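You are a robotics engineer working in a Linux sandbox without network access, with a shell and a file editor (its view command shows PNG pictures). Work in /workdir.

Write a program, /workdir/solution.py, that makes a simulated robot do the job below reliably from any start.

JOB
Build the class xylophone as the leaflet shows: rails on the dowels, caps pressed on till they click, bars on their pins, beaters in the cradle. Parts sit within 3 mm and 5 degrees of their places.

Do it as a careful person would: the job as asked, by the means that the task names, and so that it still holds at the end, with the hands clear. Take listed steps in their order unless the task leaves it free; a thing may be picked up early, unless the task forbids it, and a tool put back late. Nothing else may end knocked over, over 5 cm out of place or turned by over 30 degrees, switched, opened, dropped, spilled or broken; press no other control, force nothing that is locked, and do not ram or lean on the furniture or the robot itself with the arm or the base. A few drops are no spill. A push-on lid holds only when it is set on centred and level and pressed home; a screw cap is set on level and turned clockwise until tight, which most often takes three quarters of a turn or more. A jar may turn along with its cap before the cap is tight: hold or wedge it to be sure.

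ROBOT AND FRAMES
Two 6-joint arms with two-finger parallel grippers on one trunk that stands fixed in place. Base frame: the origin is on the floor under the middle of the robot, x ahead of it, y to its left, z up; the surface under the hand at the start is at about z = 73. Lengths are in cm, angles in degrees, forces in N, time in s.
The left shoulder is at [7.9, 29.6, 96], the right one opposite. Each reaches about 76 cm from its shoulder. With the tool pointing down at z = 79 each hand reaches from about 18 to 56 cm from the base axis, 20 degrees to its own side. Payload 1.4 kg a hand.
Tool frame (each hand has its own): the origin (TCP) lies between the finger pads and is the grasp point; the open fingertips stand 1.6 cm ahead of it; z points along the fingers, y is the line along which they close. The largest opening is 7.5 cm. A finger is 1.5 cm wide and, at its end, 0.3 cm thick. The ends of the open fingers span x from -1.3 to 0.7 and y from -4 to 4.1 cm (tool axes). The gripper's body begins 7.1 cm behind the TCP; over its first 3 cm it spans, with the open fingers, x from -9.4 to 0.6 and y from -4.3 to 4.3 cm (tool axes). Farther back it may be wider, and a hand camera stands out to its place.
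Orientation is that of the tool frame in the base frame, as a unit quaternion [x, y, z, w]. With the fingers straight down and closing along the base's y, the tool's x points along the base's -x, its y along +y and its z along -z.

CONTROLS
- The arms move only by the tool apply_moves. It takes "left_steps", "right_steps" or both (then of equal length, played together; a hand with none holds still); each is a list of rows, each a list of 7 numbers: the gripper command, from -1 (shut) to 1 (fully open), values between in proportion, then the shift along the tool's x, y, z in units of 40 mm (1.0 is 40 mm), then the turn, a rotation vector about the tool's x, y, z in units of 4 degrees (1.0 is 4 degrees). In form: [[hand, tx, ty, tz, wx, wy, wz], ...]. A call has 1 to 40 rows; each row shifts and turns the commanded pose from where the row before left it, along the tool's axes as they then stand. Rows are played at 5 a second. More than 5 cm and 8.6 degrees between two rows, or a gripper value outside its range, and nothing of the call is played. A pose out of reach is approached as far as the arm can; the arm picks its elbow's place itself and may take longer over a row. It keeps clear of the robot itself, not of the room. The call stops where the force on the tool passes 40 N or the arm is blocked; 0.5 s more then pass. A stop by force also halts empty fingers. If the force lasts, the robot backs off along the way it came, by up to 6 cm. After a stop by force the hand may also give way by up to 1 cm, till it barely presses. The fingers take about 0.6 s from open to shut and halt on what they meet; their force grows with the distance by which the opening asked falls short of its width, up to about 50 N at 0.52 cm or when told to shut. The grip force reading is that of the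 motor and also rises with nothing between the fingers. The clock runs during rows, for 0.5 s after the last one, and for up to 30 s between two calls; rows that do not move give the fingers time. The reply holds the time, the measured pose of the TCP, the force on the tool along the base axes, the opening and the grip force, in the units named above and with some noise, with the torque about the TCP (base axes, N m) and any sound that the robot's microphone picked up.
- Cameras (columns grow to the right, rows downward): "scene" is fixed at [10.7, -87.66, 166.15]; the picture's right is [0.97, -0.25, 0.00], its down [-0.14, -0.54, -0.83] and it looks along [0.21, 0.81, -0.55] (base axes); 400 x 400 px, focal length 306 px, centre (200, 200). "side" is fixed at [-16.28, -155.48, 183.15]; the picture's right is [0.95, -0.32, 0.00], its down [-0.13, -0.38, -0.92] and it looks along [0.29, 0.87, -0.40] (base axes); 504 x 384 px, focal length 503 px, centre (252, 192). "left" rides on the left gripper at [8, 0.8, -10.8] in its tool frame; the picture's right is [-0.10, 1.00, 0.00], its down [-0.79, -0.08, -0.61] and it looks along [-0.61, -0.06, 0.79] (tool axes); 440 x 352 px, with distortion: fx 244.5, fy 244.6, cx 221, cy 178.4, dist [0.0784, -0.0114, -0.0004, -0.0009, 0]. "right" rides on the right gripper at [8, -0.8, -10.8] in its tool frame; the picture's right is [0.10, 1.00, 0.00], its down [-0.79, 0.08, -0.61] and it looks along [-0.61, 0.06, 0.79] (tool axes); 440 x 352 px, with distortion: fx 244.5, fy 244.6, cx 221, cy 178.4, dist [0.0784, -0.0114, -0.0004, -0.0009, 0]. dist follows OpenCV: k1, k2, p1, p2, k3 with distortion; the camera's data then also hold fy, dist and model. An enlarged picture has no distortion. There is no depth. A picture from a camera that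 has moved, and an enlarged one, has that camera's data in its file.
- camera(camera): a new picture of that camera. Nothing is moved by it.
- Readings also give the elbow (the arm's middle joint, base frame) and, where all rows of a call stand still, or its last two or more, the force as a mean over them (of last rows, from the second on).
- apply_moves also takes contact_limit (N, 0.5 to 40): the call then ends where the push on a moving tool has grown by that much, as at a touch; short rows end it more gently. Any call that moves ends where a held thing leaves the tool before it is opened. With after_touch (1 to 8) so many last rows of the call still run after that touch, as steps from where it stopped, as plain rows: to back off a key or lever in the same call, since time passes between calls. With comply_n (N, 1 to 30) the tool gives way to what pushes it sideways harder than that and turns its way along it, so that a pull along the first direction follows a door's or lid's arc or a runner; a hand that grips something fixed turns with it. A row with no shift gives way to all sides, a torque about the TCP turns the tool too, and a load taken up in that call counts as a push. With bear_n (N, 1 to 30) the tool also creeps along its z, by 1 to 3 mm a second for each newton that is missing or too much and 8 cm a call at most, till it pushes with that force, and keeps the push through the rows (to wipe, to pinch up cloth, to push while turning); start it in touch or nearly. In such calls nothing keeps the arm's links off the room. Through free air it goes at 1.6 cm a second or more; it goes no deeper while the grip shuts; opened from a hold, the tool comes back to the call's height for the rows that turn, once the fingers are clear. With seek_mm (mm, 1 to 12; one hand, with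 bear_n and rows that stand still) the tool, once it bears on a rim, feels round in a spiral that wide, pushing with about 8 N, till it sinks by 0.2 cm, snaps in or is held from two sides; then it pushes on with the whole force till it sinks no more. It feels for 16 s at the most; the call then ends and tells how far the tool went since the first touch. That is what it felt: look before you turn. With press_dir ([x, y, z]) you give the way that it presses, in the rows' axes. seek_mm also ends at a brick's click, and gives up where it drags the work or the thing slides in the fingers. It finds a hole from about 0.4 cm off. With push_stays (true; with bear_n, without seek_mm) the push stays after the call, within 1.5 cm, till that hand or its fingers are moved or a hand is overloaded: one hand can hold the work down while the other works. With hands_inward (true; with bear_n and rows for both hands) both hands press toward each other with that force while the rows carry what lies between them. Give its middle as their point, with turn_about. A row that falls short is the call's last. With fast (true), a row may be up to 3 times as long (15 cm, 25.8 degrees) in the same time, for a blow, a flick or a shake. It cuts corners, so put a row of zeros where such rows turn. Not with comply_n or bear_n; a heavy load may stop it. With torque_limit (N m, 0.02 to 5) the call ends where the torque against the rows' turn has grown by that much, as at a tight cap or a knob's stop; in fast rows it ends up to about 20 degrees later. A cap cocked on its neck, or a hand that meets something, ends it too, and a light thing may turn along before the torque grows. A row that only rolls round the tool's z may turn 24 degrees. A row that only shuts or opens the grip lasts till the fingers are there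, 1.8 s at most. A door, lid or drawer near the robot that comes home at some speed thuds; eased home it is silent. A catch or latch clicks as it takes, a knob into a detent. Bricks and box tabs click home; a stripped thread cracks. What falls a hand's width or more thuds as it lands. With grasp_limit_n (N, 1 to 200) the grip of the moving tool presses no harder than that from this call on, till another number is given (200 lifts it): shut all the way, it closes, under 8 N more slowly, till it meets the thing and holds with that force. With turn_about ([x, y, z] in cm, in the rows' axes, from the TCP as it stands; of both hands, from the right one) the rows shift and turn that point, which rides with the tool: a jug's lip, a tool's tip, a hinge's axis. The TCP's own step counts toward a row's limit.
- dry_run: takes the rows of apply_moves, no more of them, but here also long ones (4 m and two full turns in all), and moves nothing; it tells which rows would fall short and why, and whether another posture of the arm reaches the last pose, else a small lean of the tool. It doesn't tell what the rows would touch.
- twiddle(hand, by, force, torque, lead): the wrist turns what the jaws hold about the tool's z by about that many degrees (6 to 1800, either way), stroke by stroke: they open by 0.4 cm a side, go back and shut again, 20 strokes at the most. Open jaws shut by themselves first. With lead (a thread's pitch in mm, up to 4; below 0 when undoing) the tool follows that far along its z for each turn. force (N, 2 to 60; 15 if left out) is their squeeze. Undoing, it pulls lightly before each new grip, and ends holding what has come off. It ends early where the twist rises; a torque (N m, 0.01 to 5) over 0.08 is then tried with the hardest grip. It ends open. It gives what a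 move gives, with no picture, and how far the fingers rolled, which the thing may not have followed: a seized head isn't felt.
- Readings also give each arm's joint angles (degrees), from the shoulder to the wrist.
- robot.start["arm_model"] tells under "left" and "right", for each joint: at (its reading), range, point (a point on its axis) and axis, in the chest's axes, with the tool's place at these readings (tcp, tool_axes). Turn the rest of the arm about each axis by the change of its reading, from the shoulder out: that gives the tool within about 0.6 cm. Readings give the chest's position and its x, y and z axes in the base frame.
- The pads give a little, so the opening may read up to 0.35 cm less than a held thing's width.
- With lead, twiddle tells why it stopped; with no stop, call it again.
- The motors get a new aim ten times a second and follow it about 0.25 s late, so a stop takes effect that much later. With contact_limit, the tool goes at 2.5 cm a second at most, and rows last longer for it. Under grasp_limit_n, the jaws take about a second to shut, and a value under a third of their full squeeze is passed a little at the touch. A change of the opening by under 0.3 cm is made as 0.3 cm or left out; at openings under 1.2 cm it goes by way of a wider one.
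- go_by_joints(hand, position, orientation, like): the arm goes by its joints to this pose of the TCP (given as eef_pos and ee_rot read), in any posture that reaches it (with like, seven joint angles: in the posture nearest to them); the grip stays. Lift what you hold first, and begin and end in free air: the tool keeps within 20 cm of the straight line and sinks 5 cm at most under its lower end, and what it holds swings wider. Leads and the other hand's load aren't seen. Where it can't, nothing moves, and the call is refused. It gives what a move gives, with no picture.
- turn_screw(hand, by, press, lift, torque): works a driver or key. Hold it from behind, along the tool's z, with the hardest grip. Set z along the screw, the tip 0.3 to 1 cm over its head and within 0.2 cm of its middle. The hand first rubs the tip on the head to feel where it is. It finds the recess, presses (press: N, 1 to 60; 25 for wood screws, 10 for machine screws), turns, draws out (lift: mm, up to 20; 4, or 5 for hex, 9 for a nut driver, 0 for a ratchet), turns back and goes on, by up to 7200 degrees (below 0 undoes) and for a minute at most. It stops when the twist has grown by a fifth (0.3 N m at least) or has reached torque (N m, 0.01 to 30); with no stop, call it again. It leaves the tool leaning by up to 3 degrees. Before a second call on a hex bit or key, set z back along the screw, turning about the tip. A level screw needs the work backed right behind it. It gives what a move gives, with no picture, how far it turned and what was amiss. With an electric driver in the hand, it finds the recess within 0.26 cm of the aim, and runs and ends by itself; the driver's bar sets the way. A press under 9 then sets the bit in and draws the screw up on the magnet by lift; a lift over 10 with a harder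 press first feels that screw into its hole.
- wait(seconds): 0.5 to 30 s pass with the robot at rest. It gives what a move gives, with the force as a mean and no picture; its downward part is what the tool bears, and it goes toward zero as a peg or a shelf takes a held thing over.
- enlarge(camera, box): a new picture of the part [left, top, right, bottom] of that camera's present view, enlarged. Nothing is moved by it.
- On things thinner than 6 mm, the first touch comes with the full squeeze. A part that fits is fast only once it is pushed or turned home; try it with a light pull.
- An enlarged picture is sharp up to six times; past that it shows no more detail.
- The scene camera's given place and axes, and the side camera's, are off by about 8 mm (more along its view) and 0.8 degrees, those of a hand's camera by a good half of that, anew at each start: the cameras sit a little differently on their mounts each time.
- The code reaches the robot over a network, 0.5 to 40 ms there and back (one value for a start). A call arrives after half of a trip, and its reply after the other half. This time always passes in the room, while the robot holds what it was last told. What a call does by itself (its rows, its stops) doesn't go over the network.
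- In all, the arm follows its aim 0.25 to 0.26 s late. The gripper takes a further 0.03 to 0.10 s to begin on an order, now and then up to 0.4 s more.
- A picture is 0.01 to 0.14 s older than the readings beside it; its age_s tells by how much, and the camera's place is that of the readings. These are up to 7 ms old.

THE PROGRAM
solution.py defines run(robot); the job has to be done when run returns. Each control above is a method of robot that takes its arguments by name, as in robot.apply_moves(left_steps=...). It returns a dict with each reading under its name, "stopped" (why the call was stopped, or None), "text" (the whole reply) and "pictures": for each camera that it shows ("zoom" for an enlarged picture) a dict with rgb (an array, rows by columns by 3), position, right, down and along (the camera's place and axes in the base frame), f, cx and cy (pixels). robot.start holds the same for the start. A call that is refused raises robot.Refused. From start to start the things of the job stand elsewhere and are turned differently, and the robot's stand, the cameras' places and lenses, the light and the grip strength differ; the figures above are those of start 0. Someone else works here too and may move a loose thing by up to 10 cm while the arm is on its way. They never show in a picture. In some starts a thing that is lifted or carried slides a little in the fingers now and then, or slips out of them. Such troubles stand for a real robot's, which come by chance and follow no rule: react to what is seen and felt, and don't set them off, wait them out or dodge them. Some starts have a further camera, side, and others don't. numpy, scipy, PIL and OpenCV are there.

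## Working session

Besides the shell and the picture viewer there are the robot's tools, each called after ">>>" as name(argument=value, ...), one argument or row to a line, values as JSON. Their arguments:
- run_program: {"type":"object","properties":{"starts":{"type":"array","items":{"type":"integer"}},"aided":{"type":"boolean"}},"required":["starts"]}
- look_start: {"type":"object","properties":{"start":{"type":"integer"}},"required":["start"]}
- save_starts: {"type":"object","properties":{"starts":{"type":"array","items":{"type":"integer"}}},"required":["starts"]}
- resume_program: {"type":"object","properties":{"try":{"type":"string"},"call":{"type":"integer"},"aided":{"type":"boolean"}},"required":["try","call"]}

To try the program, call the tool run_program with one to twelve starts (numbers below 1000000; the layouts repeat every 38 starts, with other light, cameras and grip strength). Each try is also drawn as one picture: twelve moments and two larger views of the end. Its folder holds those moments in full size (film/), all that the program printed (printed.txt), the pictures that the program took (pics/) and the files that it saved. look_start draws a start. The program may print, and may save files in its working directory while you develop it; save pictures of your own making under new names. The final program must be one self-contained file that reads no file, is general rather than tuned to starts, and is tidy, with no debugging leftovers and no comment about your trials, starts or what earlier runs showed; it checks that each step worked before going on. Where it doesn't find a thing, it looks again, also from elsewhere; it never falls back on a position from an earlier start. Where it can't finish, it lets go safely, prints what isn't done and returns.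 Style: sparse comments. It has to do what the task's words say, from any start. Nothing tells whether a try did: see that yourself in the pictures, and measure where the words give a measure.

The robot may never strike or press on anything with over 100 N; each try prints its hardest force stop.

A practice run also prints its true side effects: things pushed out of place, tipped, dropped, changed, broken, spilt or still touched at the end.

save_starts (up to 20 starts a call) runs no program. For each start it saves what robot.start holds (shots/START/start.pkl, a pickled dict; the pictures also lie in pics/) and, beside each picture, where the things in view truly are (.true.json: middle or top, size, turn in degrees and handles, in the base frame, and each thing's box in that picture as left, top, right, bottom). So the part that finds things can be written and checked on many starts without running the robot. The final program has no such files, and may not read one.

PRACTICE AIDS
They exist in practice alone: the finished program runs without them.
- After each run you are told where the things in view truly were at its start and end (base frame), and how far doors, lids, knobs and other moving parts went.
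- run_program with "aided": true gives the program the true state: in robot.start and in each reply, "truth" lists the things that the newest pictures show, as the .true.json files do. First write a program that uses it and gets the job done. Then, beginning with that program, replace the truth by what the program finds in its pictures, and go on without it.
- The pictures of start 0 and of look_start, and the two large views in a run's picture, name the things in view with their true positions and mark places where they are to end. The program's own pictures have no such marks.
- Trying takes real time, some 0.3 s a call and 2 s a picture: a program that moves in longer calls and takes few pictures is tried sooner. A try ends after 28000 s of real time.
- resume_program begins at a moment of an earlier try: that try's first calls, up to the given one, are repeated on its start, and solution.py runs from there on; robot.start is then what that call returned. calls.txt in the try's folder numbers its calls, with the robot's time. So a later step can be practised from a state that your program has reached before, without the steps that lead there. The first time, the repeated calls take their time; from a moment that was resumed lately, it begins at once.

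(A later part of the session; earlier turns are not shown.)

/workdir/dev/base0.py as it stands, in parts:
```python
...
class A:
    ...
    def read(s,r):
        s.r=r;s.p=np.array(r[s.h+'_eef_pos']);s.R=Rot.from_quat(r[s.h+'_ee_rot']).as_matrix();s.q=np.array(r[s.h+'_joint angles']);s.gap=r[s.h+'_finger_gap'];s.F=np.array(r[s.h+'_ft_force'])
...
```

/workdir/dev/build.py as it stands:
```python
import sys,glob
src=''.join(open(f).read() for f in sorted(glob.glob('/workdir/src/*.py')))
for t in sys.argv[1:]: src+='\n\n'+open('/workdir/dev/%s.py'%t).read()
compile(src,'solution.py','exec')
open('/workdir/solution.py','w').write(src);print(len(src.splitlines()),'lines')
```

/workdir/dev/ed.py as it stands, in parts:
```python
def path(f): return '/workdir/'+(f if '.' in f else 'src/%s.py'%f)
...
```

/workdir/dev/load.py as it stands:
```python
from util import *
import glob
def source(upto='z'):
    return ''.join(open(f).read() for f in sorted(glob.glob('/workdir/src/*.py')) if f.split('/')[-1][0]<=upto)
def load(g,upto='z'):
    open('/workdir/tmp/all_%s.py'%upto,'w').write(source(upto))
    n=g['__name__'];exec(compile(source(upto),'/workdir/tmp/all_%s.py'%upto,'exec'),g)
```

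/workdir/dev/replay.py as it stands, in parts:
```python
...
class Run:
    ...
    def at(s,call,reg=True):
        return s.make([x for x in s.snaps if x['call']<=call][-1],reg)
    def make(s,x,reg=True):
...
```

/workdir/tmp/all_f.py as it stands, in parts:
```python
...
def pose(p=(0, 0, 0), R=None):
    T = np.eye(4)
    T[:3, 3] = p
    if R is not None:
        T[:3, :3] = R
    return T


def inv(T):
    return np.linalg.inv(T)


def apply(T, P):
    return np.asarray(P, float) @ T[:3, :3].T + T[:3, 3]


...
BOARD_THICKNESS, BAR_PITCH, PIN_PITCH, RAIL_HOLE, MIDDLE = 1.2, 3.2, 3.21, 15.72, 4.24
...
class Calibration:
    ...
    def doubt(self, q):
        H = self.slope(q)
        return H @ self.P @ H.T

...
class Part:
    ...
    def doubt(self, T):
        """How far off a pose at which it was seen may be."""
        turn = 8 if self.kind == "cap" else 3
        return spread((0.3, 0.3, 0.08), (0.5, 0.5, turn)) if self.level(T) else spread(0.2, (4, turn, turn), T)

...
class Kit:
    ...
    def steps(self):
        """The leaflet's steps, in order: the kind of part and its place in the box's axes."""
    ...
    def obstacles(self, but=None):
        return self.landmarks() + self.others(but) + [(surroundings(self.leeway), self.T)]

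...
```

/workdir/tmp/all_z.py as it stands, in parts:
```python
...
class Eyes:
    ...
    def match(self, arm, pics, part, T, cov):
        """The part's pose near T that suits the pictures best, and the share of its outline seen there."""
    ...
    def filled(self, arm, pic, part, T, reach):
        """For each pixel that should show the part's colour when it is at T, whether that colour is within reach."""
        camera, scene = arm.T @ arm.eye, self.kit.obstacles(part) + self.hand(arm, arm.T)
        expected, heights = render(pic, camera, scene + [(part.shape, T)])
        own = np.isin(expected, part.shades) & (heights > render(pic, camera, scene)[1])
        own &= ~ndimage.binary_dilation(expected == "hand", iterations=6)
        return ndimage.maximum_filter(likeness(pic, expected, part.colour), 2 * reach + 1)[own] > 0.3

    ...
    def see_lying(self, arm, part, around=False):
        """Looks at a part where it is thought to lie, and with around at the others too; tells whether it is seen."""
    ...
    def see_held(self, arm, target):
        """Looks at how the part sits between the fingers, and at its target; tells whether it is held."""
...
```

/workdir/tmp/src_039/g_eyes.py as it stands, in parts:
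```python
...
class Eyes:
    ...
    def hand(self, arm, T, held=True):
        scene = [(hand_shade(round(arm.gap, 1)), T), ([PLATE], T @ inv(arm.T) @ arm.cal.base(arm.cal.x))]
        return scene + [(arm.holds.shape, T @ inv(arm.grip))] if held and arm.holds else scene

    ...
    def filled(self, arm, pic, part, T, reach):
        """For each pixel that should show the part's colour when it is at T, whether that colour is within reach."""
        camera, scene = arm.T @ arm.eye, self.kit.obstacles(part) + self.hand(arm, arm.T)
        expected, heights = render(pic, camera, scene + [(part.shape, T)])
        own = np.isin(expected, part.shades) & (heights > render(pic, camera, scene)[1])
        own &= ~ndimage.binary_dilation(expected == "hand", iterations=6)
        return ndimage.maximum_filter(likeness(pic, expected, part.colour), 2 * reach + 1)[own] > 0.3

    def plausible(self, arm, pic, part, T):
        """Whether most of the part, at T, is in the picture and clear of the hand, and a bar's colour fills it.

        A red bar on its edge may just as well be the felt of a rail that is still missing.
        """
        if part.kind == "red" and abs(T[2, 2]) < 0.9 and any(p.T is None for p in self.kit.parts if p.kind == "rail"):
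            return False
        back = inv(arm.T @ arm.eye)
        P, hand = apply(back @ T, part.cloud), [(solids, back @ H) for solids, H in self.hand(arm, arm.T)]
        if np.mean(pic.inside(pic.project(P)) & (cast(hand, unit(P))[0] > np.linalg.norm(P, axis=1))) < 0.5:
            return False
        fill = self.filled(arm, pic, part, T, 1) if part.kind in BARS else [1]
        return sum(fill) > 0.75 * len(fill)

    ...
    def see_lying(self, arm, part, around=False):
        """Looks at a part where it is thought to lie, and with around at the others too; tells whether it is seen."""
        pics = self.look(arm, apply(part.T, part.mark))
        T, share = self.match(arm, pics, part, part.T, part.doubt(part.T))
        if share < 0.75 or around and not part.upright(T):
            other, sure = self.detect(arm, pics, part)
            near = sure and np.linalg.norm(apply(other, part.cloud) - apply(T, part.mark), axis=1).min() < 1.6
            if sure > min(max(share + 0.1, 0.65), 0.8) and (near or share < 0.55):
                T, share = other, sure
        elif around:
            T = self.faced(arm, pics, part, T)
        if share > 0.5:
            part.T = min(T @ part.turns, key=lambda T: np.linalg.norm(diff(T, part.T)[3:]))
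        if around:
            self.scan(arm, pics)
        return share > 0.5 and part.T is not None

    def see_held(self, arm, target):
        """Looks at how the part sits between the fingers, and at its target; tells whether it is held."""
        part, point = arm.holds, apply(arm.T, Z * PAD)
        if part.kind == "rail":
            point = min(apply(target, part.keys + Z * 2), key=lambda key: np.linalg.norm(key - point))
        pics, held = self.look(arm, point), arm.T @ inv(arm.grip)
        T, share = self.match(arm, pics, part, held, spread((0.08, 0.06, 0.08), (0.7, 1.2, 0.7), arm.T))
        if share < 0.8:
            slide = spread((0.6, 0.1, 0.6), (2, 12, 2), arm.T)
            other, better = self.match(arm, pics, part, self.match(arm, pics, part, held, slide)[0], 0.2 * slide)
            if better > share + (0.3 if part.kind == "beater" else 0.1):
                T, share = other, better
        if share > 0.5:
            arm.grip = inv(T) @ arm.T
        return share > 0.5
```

View /workdir/tmp/a.png

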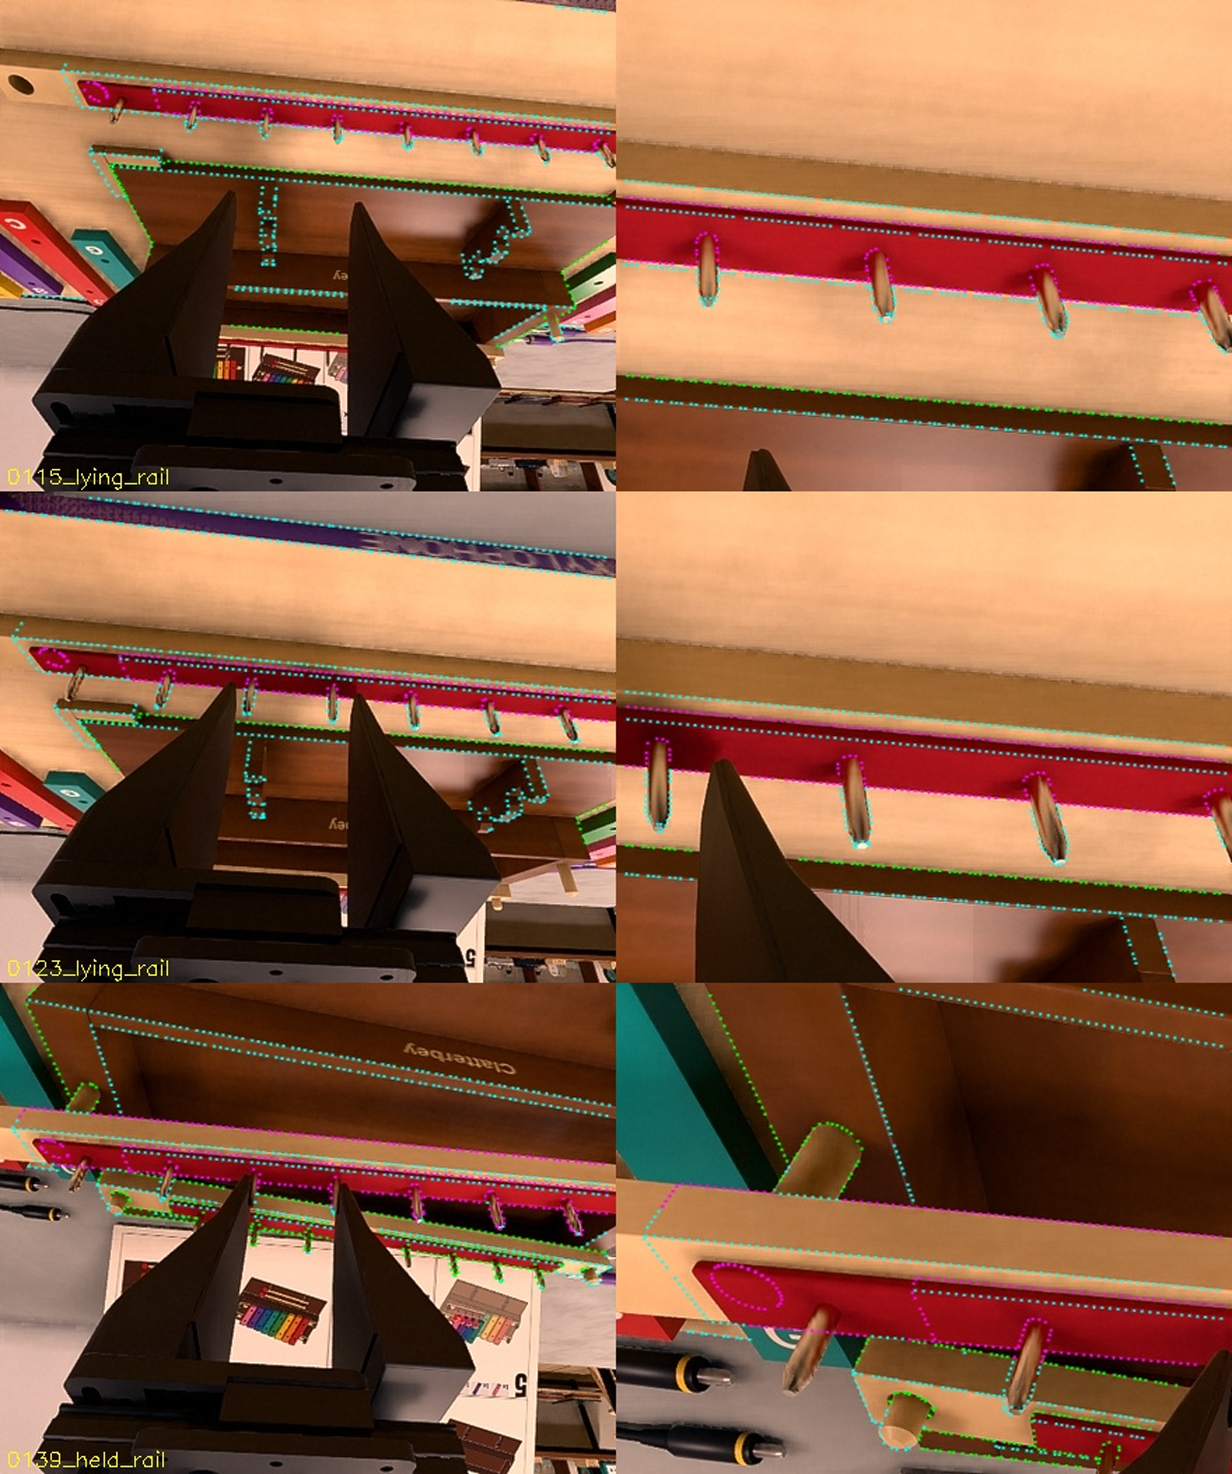

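```bash
cd /workdir && sed -n '/^def render/,/^def /p;/^def likeness/,/^def /p' src/c_vision.py | head -50; cat > dev/t72.py <<'E'
import sys;sys.path.insert(0,'/workdir/dev')
from replay import *
from multiprocessing import Pool
import re
def job(name):
    r=Run(name);out=[]
    if not r.files: return out
    for l in open(r.d+'log.txt'):
        m=re.match(r'\[(\d+) \d+\]   see (lying|held) rail 1 .*box \[(.*?)\]',l)
        if not m or len(out)>(14 if '615' in name else 24): continue
        c=int(m[1]);x=[s for s in r.snaps if s['call']<=c][-1]
        try: e,a,pics=r.make(x)
        except Exception: continue
        b=np.array(m[3].split(),float);held=m[2]=='held'
        rails=[p for p in e.kit.parts[:2] if p.T is not None]
        if held: part=a.holds;T=a.T@inv(a.grip)
        else:
            if not rails: continue
            part=min(rails,key=lambda p:np.linalg.norm(apply(inv(e.kit.T),p.T[:3,3])-b));T=part.T
            if np.linalg.norm(apply(inv(e.kit.T),T[:3,3])-b)>1.2: continue
        T,sh=e.match(a,pics,part,T,part.doubt(T));hold=a.holds;sc=[];shs=[]
        t=time.time();a.holds=None
        for k in (-2,-1,0,1,2):
            f=e.filled(a,pics[0],part,T@pose(X*k*PIN_PITCH),1);sc.append(2*f.sum()-len(f))
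        a.holds=hold;t=time.time()-t
        for k in (-1,0,1): shs.append(e.match(a,pics,part,T@pose(X*k*PIN_PITCH),part.doubt(T))[1])
        out.append((name,c,m[2],np.array(sc)-sc[2],sc[2],np.array(shs),T[2,2],t))
    return out
if __name__=='__main__':
    names=[d[14:-1] for d in sorted(glob.glob('/workdir/runs/041_start*/')+glob.glob('/workdir/runs/039_start*/')+glob.glob('/workdir/runs/035_start*/'))]
    with Pool(2) as p: R=sum(p.map(job,names,1),[])
    pickle.dump(R,open('/workdir/tmp/rails.pkl','wb'))
    print(len(R),'time',np.mean([r[-1] for r in R]))
    for r in R:
        o=np.delete(r[3],2).max()
        if o>-40 or max(r[5][0],r[5][2])>r[5][1]: print(*r[:6],'%.1f'%r[6])
E
timeout 575 python3 dev/t72.py | cut -c1-140 | head -70
```

```text
def render(pic, camera, scene):
    """For each pixel, coarsely, the name of the colour that the scene shows there and that surface's height."""
    v, u = np.mgrid[1.5:pic.size[1]:4, 1.5:pic.size[0]:4]
    rays = pic.rays(np.c_[u.ravel(), v.ravel()])
    depth, which = cast([(solids, inv(camera) @ T) for solids, T in scene], rays)
    names = np.array([s.colour for solids, _ in scene for s in solids] + [""])[which]
    heights = apply(camera, rays * np.minimum(depth, 1e3)[:, None])[:, 2]
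    rows, columns = np.minimum(np.indices(pic.size[::-1]) // 4, np.reshape(u.shape, (2, 1, 1)) - 1)
    return [a.reshape(u.shape)[rows, columns] for a in (names, heights)]


def likeness(pic, expected, colour):
def likeness(pic, expected, colour):
    """How much each pixel has of a colour, once the cast that shows on the expected wood or table is taken off."""
    ground = "wood" if (expected == "wood").mean() > 0.04 else "table"
    gain = COLOURS[ground] / np.maximum(np.median(pic.rgb[expected == ground], 0), 20) if ground in expected else 1
    rgb = cv2.GaussianBlur(pic.rgb * gain, (0, 0), 0.6).astype(np.float32)
    if colour == "black":
        light = np.maximum(rgb[..., 0] - 0.3 * rgb[..., 2], 0.6 * rgb[..., 1:].max(-1)) + 14
        return 1 - light / cv2.GaussianBlur(light, (0, 0), pic.f / 25)
    hue, saturation, value = np.moveaxis(cv2.cvtColor(rgb / 255, cv2.COLOR_RGB2HSV), -1, 0)
    low, high, dullest, darkest = HUES[colour]
    return np.float32(((hue - low) % 360 < high - low) & (saturation > dullest) & (value > darkest))


def blobs(rgb, radii):
459 time 0.23271643154501656
039_start586 111 lying [-1410  -670     0  -609  -892] 2996 [0.74 0.81 0.81] 1.0
041_start615 115 lying [ -560   818     0  -818 -1600] 4968 [0.77 0.73 0.74] 1.0
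041_start615 123 lying [  278   846     0  -804 -1340] 4343 [0.82 0.79 0.8 ] 1.0
041_start615 130 held [  350   948     0  -944 -1625] 4815 [0.8  0.69 0.69] 1.0
041_start615 139 held [  406   938     0  -962 -1677] 4919 [0.82 0.72 0.66] 1.0
041_start615 152 held [  396   928     0  -946 -1683] 4965 [0.82 0.72 0.64] 1.0
041_start615 164 held [  408   960     0  -948 -1645] 4931 [0.81 0.72 0.67] 1.0
041_start615 175 held [  418   956     0  -974 -1687] 4967 [0.82 0.72 0.64] 1.0
041_start615 186 held [  404   962     0  -964 -1685] 4943 [0.84 0.72 0.65] 1.0
041_start615 200 held [  428   960     0  -926 -1640] 4936 [0.81 0.73 0.7 ] 1.0
```

```bash
cd /workdir && python3 - <<'E'
p='src/g_eyes.py';s=open(p).read()
s=s.replace('''        camera, scene = arm.T @ arm.eye, self.kit.obstacles(part) + self.hand(arm, arm.T)
        expected, heights''','''        camera, scene = arm.T @ arm.eye, self.kit.obstacles(part) + self.hand(arm, arm.T, part is not arm.holds)
        expected, heights''')
s=s.replace('''    def plausible(self''','''    def lined_up(self, arm, pic, part, T):
        """T, or for a rail T moved on by whole pins: those look alike, so the felt's ends have to tell."""
        if part.kind != "rail":
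            return T
        poses = [T @ pose(X * pins * PIN_PITCH) for pins in (0, 1, -1, 2, -2)]
        scores = [(2 * self.filled(arm, pic, part, P, 1) - 1).sum() - 100 * (k > 0) for k, P in enumerate(poses)]
        return poses[np.argmax(scores)]

    def plausible(self''')
s=s.replace('''        if share > 0.5:
            part.T = min(T @ part.turns,''','''        if share > 0.5:
            T = self.lined_up(arm, pics[0], part, T)
            part.T = min(T @ part.turns,''')
s=s.replace('''            arm.grip = inv(T) @ arm.T
''','''            arm.grip = inv(self.lined_up(arm, pics[0], part, T)) @ arm.T
''')
open(p,'w').write(s)
E
awk 'length>120' src/*.py; for n in 627:950 527:835; do echo == $n; awk -F'[][ ]' -v a=${n#*:} '$2>=a' runs/041_start${n%:*}/log.txt | grep -i "beater" | cut -c1-170; done
```

```text
== 627:950
[953 1050]   see held beater 1 [0.98] [-0.03 -0.01  0.07] [-0.14  0.   -0.36] box [-6.19  0.24  5.19] tilt 19.4
[959 1054]   see held beater 1 [0.99] [ 0.    0.   -0.02] [-0.08  0.   -0.02] box [-6.05  0.17  3.84] tilt 19.4
[967 1060]   see held beater 1 [0.99] [ 0.01  0.01 -0.03] [-0.25  0.   -0.11] box [-5.97  0.3   2.71] tilt 19.4
[974 1067]   see lying beater 1 [0.99]  [-0.05  0.18  0.03] [0.08 0.   0.03] box [-6.03  0.18  2.68] tilt 0.1 
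[974 1067] PICK beater right at [ 49.5  -47.22  76.11] up [-0. -0.  1.] pitch 20 yaw -0 cost 1.4 open 1.1+1.5 to [40.32 -7.   76.85] up [ 0.   -0.17  0.98] cpu 0
[982 1082]   see lying beater 1 [0.88]  [ 0.02 -0.02 -0.02] [0.   0.   0.17] box [  0.03 -40.24   1.89] tilt 0.0 
[992 1089]   see lying beater 1 [0.81]  [-0.01  0.01 -0.04] [ 0.   -0.11 -0.1 ] box [  0.02 -40.23   1.84] tilt 0.1 
[994 1092] PUT beater [-9.18  0.    2.65]
[1000 1105]   see held beater 1 [0.99] [ 0.01 -0.    0.03] [0.48 0.   0.04] box [-9.26  0.28  5.43] tilt 9.7
[1006 1109]   see held beater 1 [0.99] [0.   0.   0.02] [ 0.19  0.   -0.02] box [-9.4   0.02  3.82] tilt 9.6
[1011 1112]   see held beater 1 [0.98] [-0.    0.    0.01] [ 0.29  0.   -0.05] box [-9.11  0.1   2.76] tilt 9.1
[1017 1118]   see lying beater 1 [0.95]  [-0.02  0.15  0.05] [0.17 0.   0.  ] box [-9.2   0.15  2.7 ] tilt 0.2 
[1061 1172] STAYS? beater
[1066 1175]   see lying beater 1 [0.96]  [-0.04  0.29 -0.01] [ 0.02  0.   -0.05] box [-6.02  0.29  2.64] tilt 0.0 
[1071 1179]   see lying beater 1 [0.94]  [-0.    0.3  -0.03] [-0.06 -0.   -0.07] box [-5.98  0.3   2.62] tilt 0.1 
[1071 1179] PICK beater right at [43.52 -6.7  76.82] up [0. 0. 1.] pitch 10 yaw 90 cost 0.2 open 1.1+1.5 to [43.52 -7.   76.85] up [0. 0. 1.] cpu 0
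[1077 1187]   detect beater 0.73 box [-6.08  0.28  2.65] up [ 0. -0.  1.] 
[1077 1187]   see lying beater 1 [0.72]  [-0.1  -0.02  0.03] [-0.08  0.    0.24] box [-6.08  0.28  2.65] tilt 0.1 
[1085 1194]   see lying beater 1 [0.78]  [ 0.03 -0.03  0.  ] [-0.1  -0.   -0.04] box [-6.06  0.25  2.65] tilt 0.2 
[1087 1197] PUT beater [-5.98  0.    2.65]
[1092 1200]   see held beater 1 [0.7, 0.76, 0.75] [-0.04  0.05 -0.05] [-1.25  0.01  0.06] box [-6.12 -0.19  5.13] tilt 1.5
[1098 1204]   see held beater 1 [0.81] [-0.   -0.01 -0.01] [-0.26  0.   -0.02] box [-6.22 -0.24  4.01] tilt 1.0
[1105 1209]   see held beater 1 [0.75, 0.78, 0.76] [ 0.01  0.01 -0.01] [-0.13  0.   -0.04] box [-6.1  -0.07  2.59] tilt 0.9
[1111 1214]   detect beater 0.71 box [-6.08 -0.01  2.65] up [ 0. -0.  1.] 
[1111 1214]   see lying beater 1 [0.7]  [-0.1  -0.02  0.02] [-0.06 -0.   -0.05] box [-6.08 -0.02  2.67] tilt 0.1 
[1111 1214] STAYS? beater
[1117 1223]   see lying beater 1 [0.98]  [0.02 0.22 0.03] [ 0.03  0.   -0.12] box [-9.16  0.22  2.68] tilt 0.0 
[1122 1227]   see lying beater 1 [0.99]  [0.03 0.22 0.03] [ 0.06  0.   -0.1 ] box [-9.15  0.22  2.68] tilt 0.1 
[1122 1227] PICK beater right at [40.35 -6.78 76.88] up [-0. -0.  1.] pitch 10 yaw 90 cost 0.2 open 1.1+1.5 to [40.32 -7.   76.85] up [0. 0. 1.] cpu 0
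[1128 1235]   see lying beater 1 [0.85]  [-0.03 -0.02  0.06] [ 0.05 -0.    0.16] box [-9.19  0.2   2.73] tilt 0.1 
[1136 1240]   see lying beater 1 [0.89]  [-0.02 -0.04  0.04] [-0.01 -0.    0.03] box [-9.2   0.17  2.77] tilt 0.1 
[1138 1244] PUT beater [-9.18  0.    2.65]
[1143 1247]   see held beater 1 [0.8] [-0.    0.01  0.01] [ 0.18 -0.    0.01] box [-8.99  0.03  5.52] tilt 0.4
[1150 1251]   see held beater 1 [0.88] [-0. -0.  0.] [-0.06 -0.   -0.  ] box [-9.28 -0.06  4.29] tilt 0.5
[1156 1254]   see held beater 1 [0.9] [0. 0. 0.] [ 0.02  0.   -0.02] box [-9.3  -0.05  2.77] tilt 0.6
[1162 1260]   see lying beater 1 [0.92]  [-0.12 -0.06  0.14] [0.14 0.   0.08] box [-9.3  -0.06  2.79] tilt 0.1 
== 527:835
[836 913] PUT beater [-5.98  0.    2.65]
[841 922]   see held beater 1 [0.97] [-0.04 -0.    0.1 ] [ 0.56 -0.   -0.01] box [-6.14  0.2   5.52] tilt 9.6
[847 926]   see held beater 1 [0.99] [-0.   -0.01  0.03] [-0.54  0.   -0.  ] box [-6.   -0.08  4.27] tilt 10.2
[853 929]   see held beater 1 [0.99] [0. 0. 0.] [-0.14 -0.    0.05] box [-6.06  0.15  2.75] tilt 10.1
[859 935]   see lying beater 1 [0.95]  [-0.04  0.13 -0.04] [-0.2  -0.    0.33] box [-6.02  0.13  2.61] tilt 0.2 
[859 935] PICK beater right at [ 40.99 -40.27  76.06] up [-0.  0.  1.] pitch 0 yaw 0 cost 1.5 open 1.1+1.5 to [31.82  0.   76.85] up [ 0.   -0.34  0.94] cpu 0
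[866 948]   see lying beater 1 [0.85]  [ 0.06  0.01 -0.04] [ 0.   -0.01  0.16] box [  0.04 -40.25   1.81] tilt 0.0 
[875 955]   see lying beater 1 [0.86]  [ 0.03  0.03 -0.03] [ 0.   -0.06 -0.13] box [  0.07 -40.22   1.79] tilt 0.0 
[877 958] PUT beater [-9.18  0.    2.65]
[883 970]   see held beater 1 [0.76, 0.76, 0.76] [-0.01 -0.01 -0.01] [-0.19 -0.    0.45] box [-9.25  0.07  5.52] tilt 20.0
[889 973]   see held beater 1 [0.76, 0.76, 0.76] [-0.   -0.01 -0.  ] [-0.19  0.    0.08] box [-9.32  0.    4.15] tilt 20.3
[896 978]   see held beater 1 [0.98] [ 0.04 -0.02  0.2 ] [ 1.06  0.   -0.24] box [-9.08 -0.04  2.93] tilt 20.1
[903 985]   see lying beater 1 [0.96]  [ 0.05 -0.06  0.09] [0.24 0.   0.08] box [-9.13 -0.06  2.74] tilt 0.2 
[947 1034] STAYS? beater
[952 1039]   see lying beater 1 [0.96]  [ 0.    0.27 -0.01] [0.05 0.   0.15] box [-5.98  0.27  2.64] tilt 0.1 
[957 1042]   see lying beater 1 [0.96]  [-0.01  0.26 -0.02] [-0.03 -0.    0.12] box [-5.99  0.26  2.63] tilt 0.0 
[957 1042] PICK beater right at [35.01  0.26 76.83] up [ 0. -0.  1.] pitch 10 yaw 90 cost 0.2 open 1.1+1.5 to [35.02  0.   76.85] up [0. 0. 1.] cpu 0
[963 1050]   detect beater 0.62 box [-6.06  0.26  2.64] up [ 0. -0.  1.] 
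[963 1050]   see lying beater 0 [0.5]  [0. 0. 0.] [0. 0. 0.] box [-5.99  0.26  2.63] tilt 0.0 
[963 1050] LOSE beater
[963 1050] TROUBLE the beater isn't where it was
[970 1062]   detect beater 0.80 box [-6.09  0.21  2.91] up [ 0.03 -0.    1.  ] 
[970 1062] PICK beater right at [34.91  0.21 77.11] up [ 0.03 -0.    1.  ] pitch -5 yaw 89 cost 0.5 open 1.1+1.5 to [35.02  0.   76.85] up [0. 0. 1.] cpu 1
[976 1070]   detect beater 0.58 box [-6.05  0.23  2.63] up [ 0. -0.  1.] 
[976 1070]   see lying beater 1 [0.53]  [ 0.05  0.   -0.13] [-0.08  0.04  1.21] box [-6.04  0.22  2.78] tilt 1.9 
[986 1078]   detect beater 0.57 box [-6.05  0.22  2.71] up [ 0. -0.  1.] 
[986 1078]   see lying beater 1 [0.67]  [-0.02 -0.02 -0.24] [-0.    0.    0.03] box [-6.06  0.2   2.55] tilt 1.9 
[988 1083] PUT beater [-5.98  0.    2.65]
[993 1086]   see held beater 1 [0.52, 0.54, 0.54] [-0.01  0.01  0.01] [-0.02 -0.    0.03] box [-5.91 -0.06  5.64] tilt 0.4
[999 1089]   see held beater 1 [0.55, 0.57, 0.56] [ 0.01  0.   -0.  ] [-0.17  0.   -0.01] box [-6.01 -0.04  4.36] tilt 0.9
[1008 1097]   see held beater 0 [0.45, 0.53, 0.52] [0. 0. 0.] [0. 0. 0.] box [-6.14  0.04  2.77] tilt 0.3
[1014 1102]   detect beater 0.61 box [-6.15  0.06  2.65] up [ 0. -0.  1.] 
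[1014 1102]   see lying beater 1 [0.69]  [-0.17  0.06  0.02] [-0.09 -0.    0.02] box [-6.15  0.06  2.67] tilt 0.1 
[1014 1102] STAYS? beater
[1020 1111]   see lying beater 1 [0.99]  [ 0.09 -0.04  0.05] [ 0.1   0.   -0.01] box [-9.09 -0.04  2.7 ] tilt 0.1 
```

```bash
cd /workdir && python3 dev/build.py dbg && cat > dev/t73.py <<'E'
import sys;sys.path.insert(0,'/workdir/dev')
from replay import *
r=Run('041_start615')
for c in (115,130,139):
    e,a,pics=r.at(c);a.settle=lambda:None;e.look=lambda *x,**k:pics
    if a.holds: print(e.see_held(a,e.kit.T@list(e.kit.steps())[1][1]),apply(inv(e.kit.T),(a.T@inv(a.grip))[:3,3]))
    else:
        p=[p for p in e.kit.parts[:2] if not p.fitted][0];print(e.see_lying(a,p),apply(inv(e.kit.T),p.T[:3,3]))
E
python3 dev/t73.py
```

```text
2080 lines
True [-15.94  -2.72  -0.03]
True [ 0.27 -3.49  8.27]
True [ 0.36 -3.28  6.44]
```

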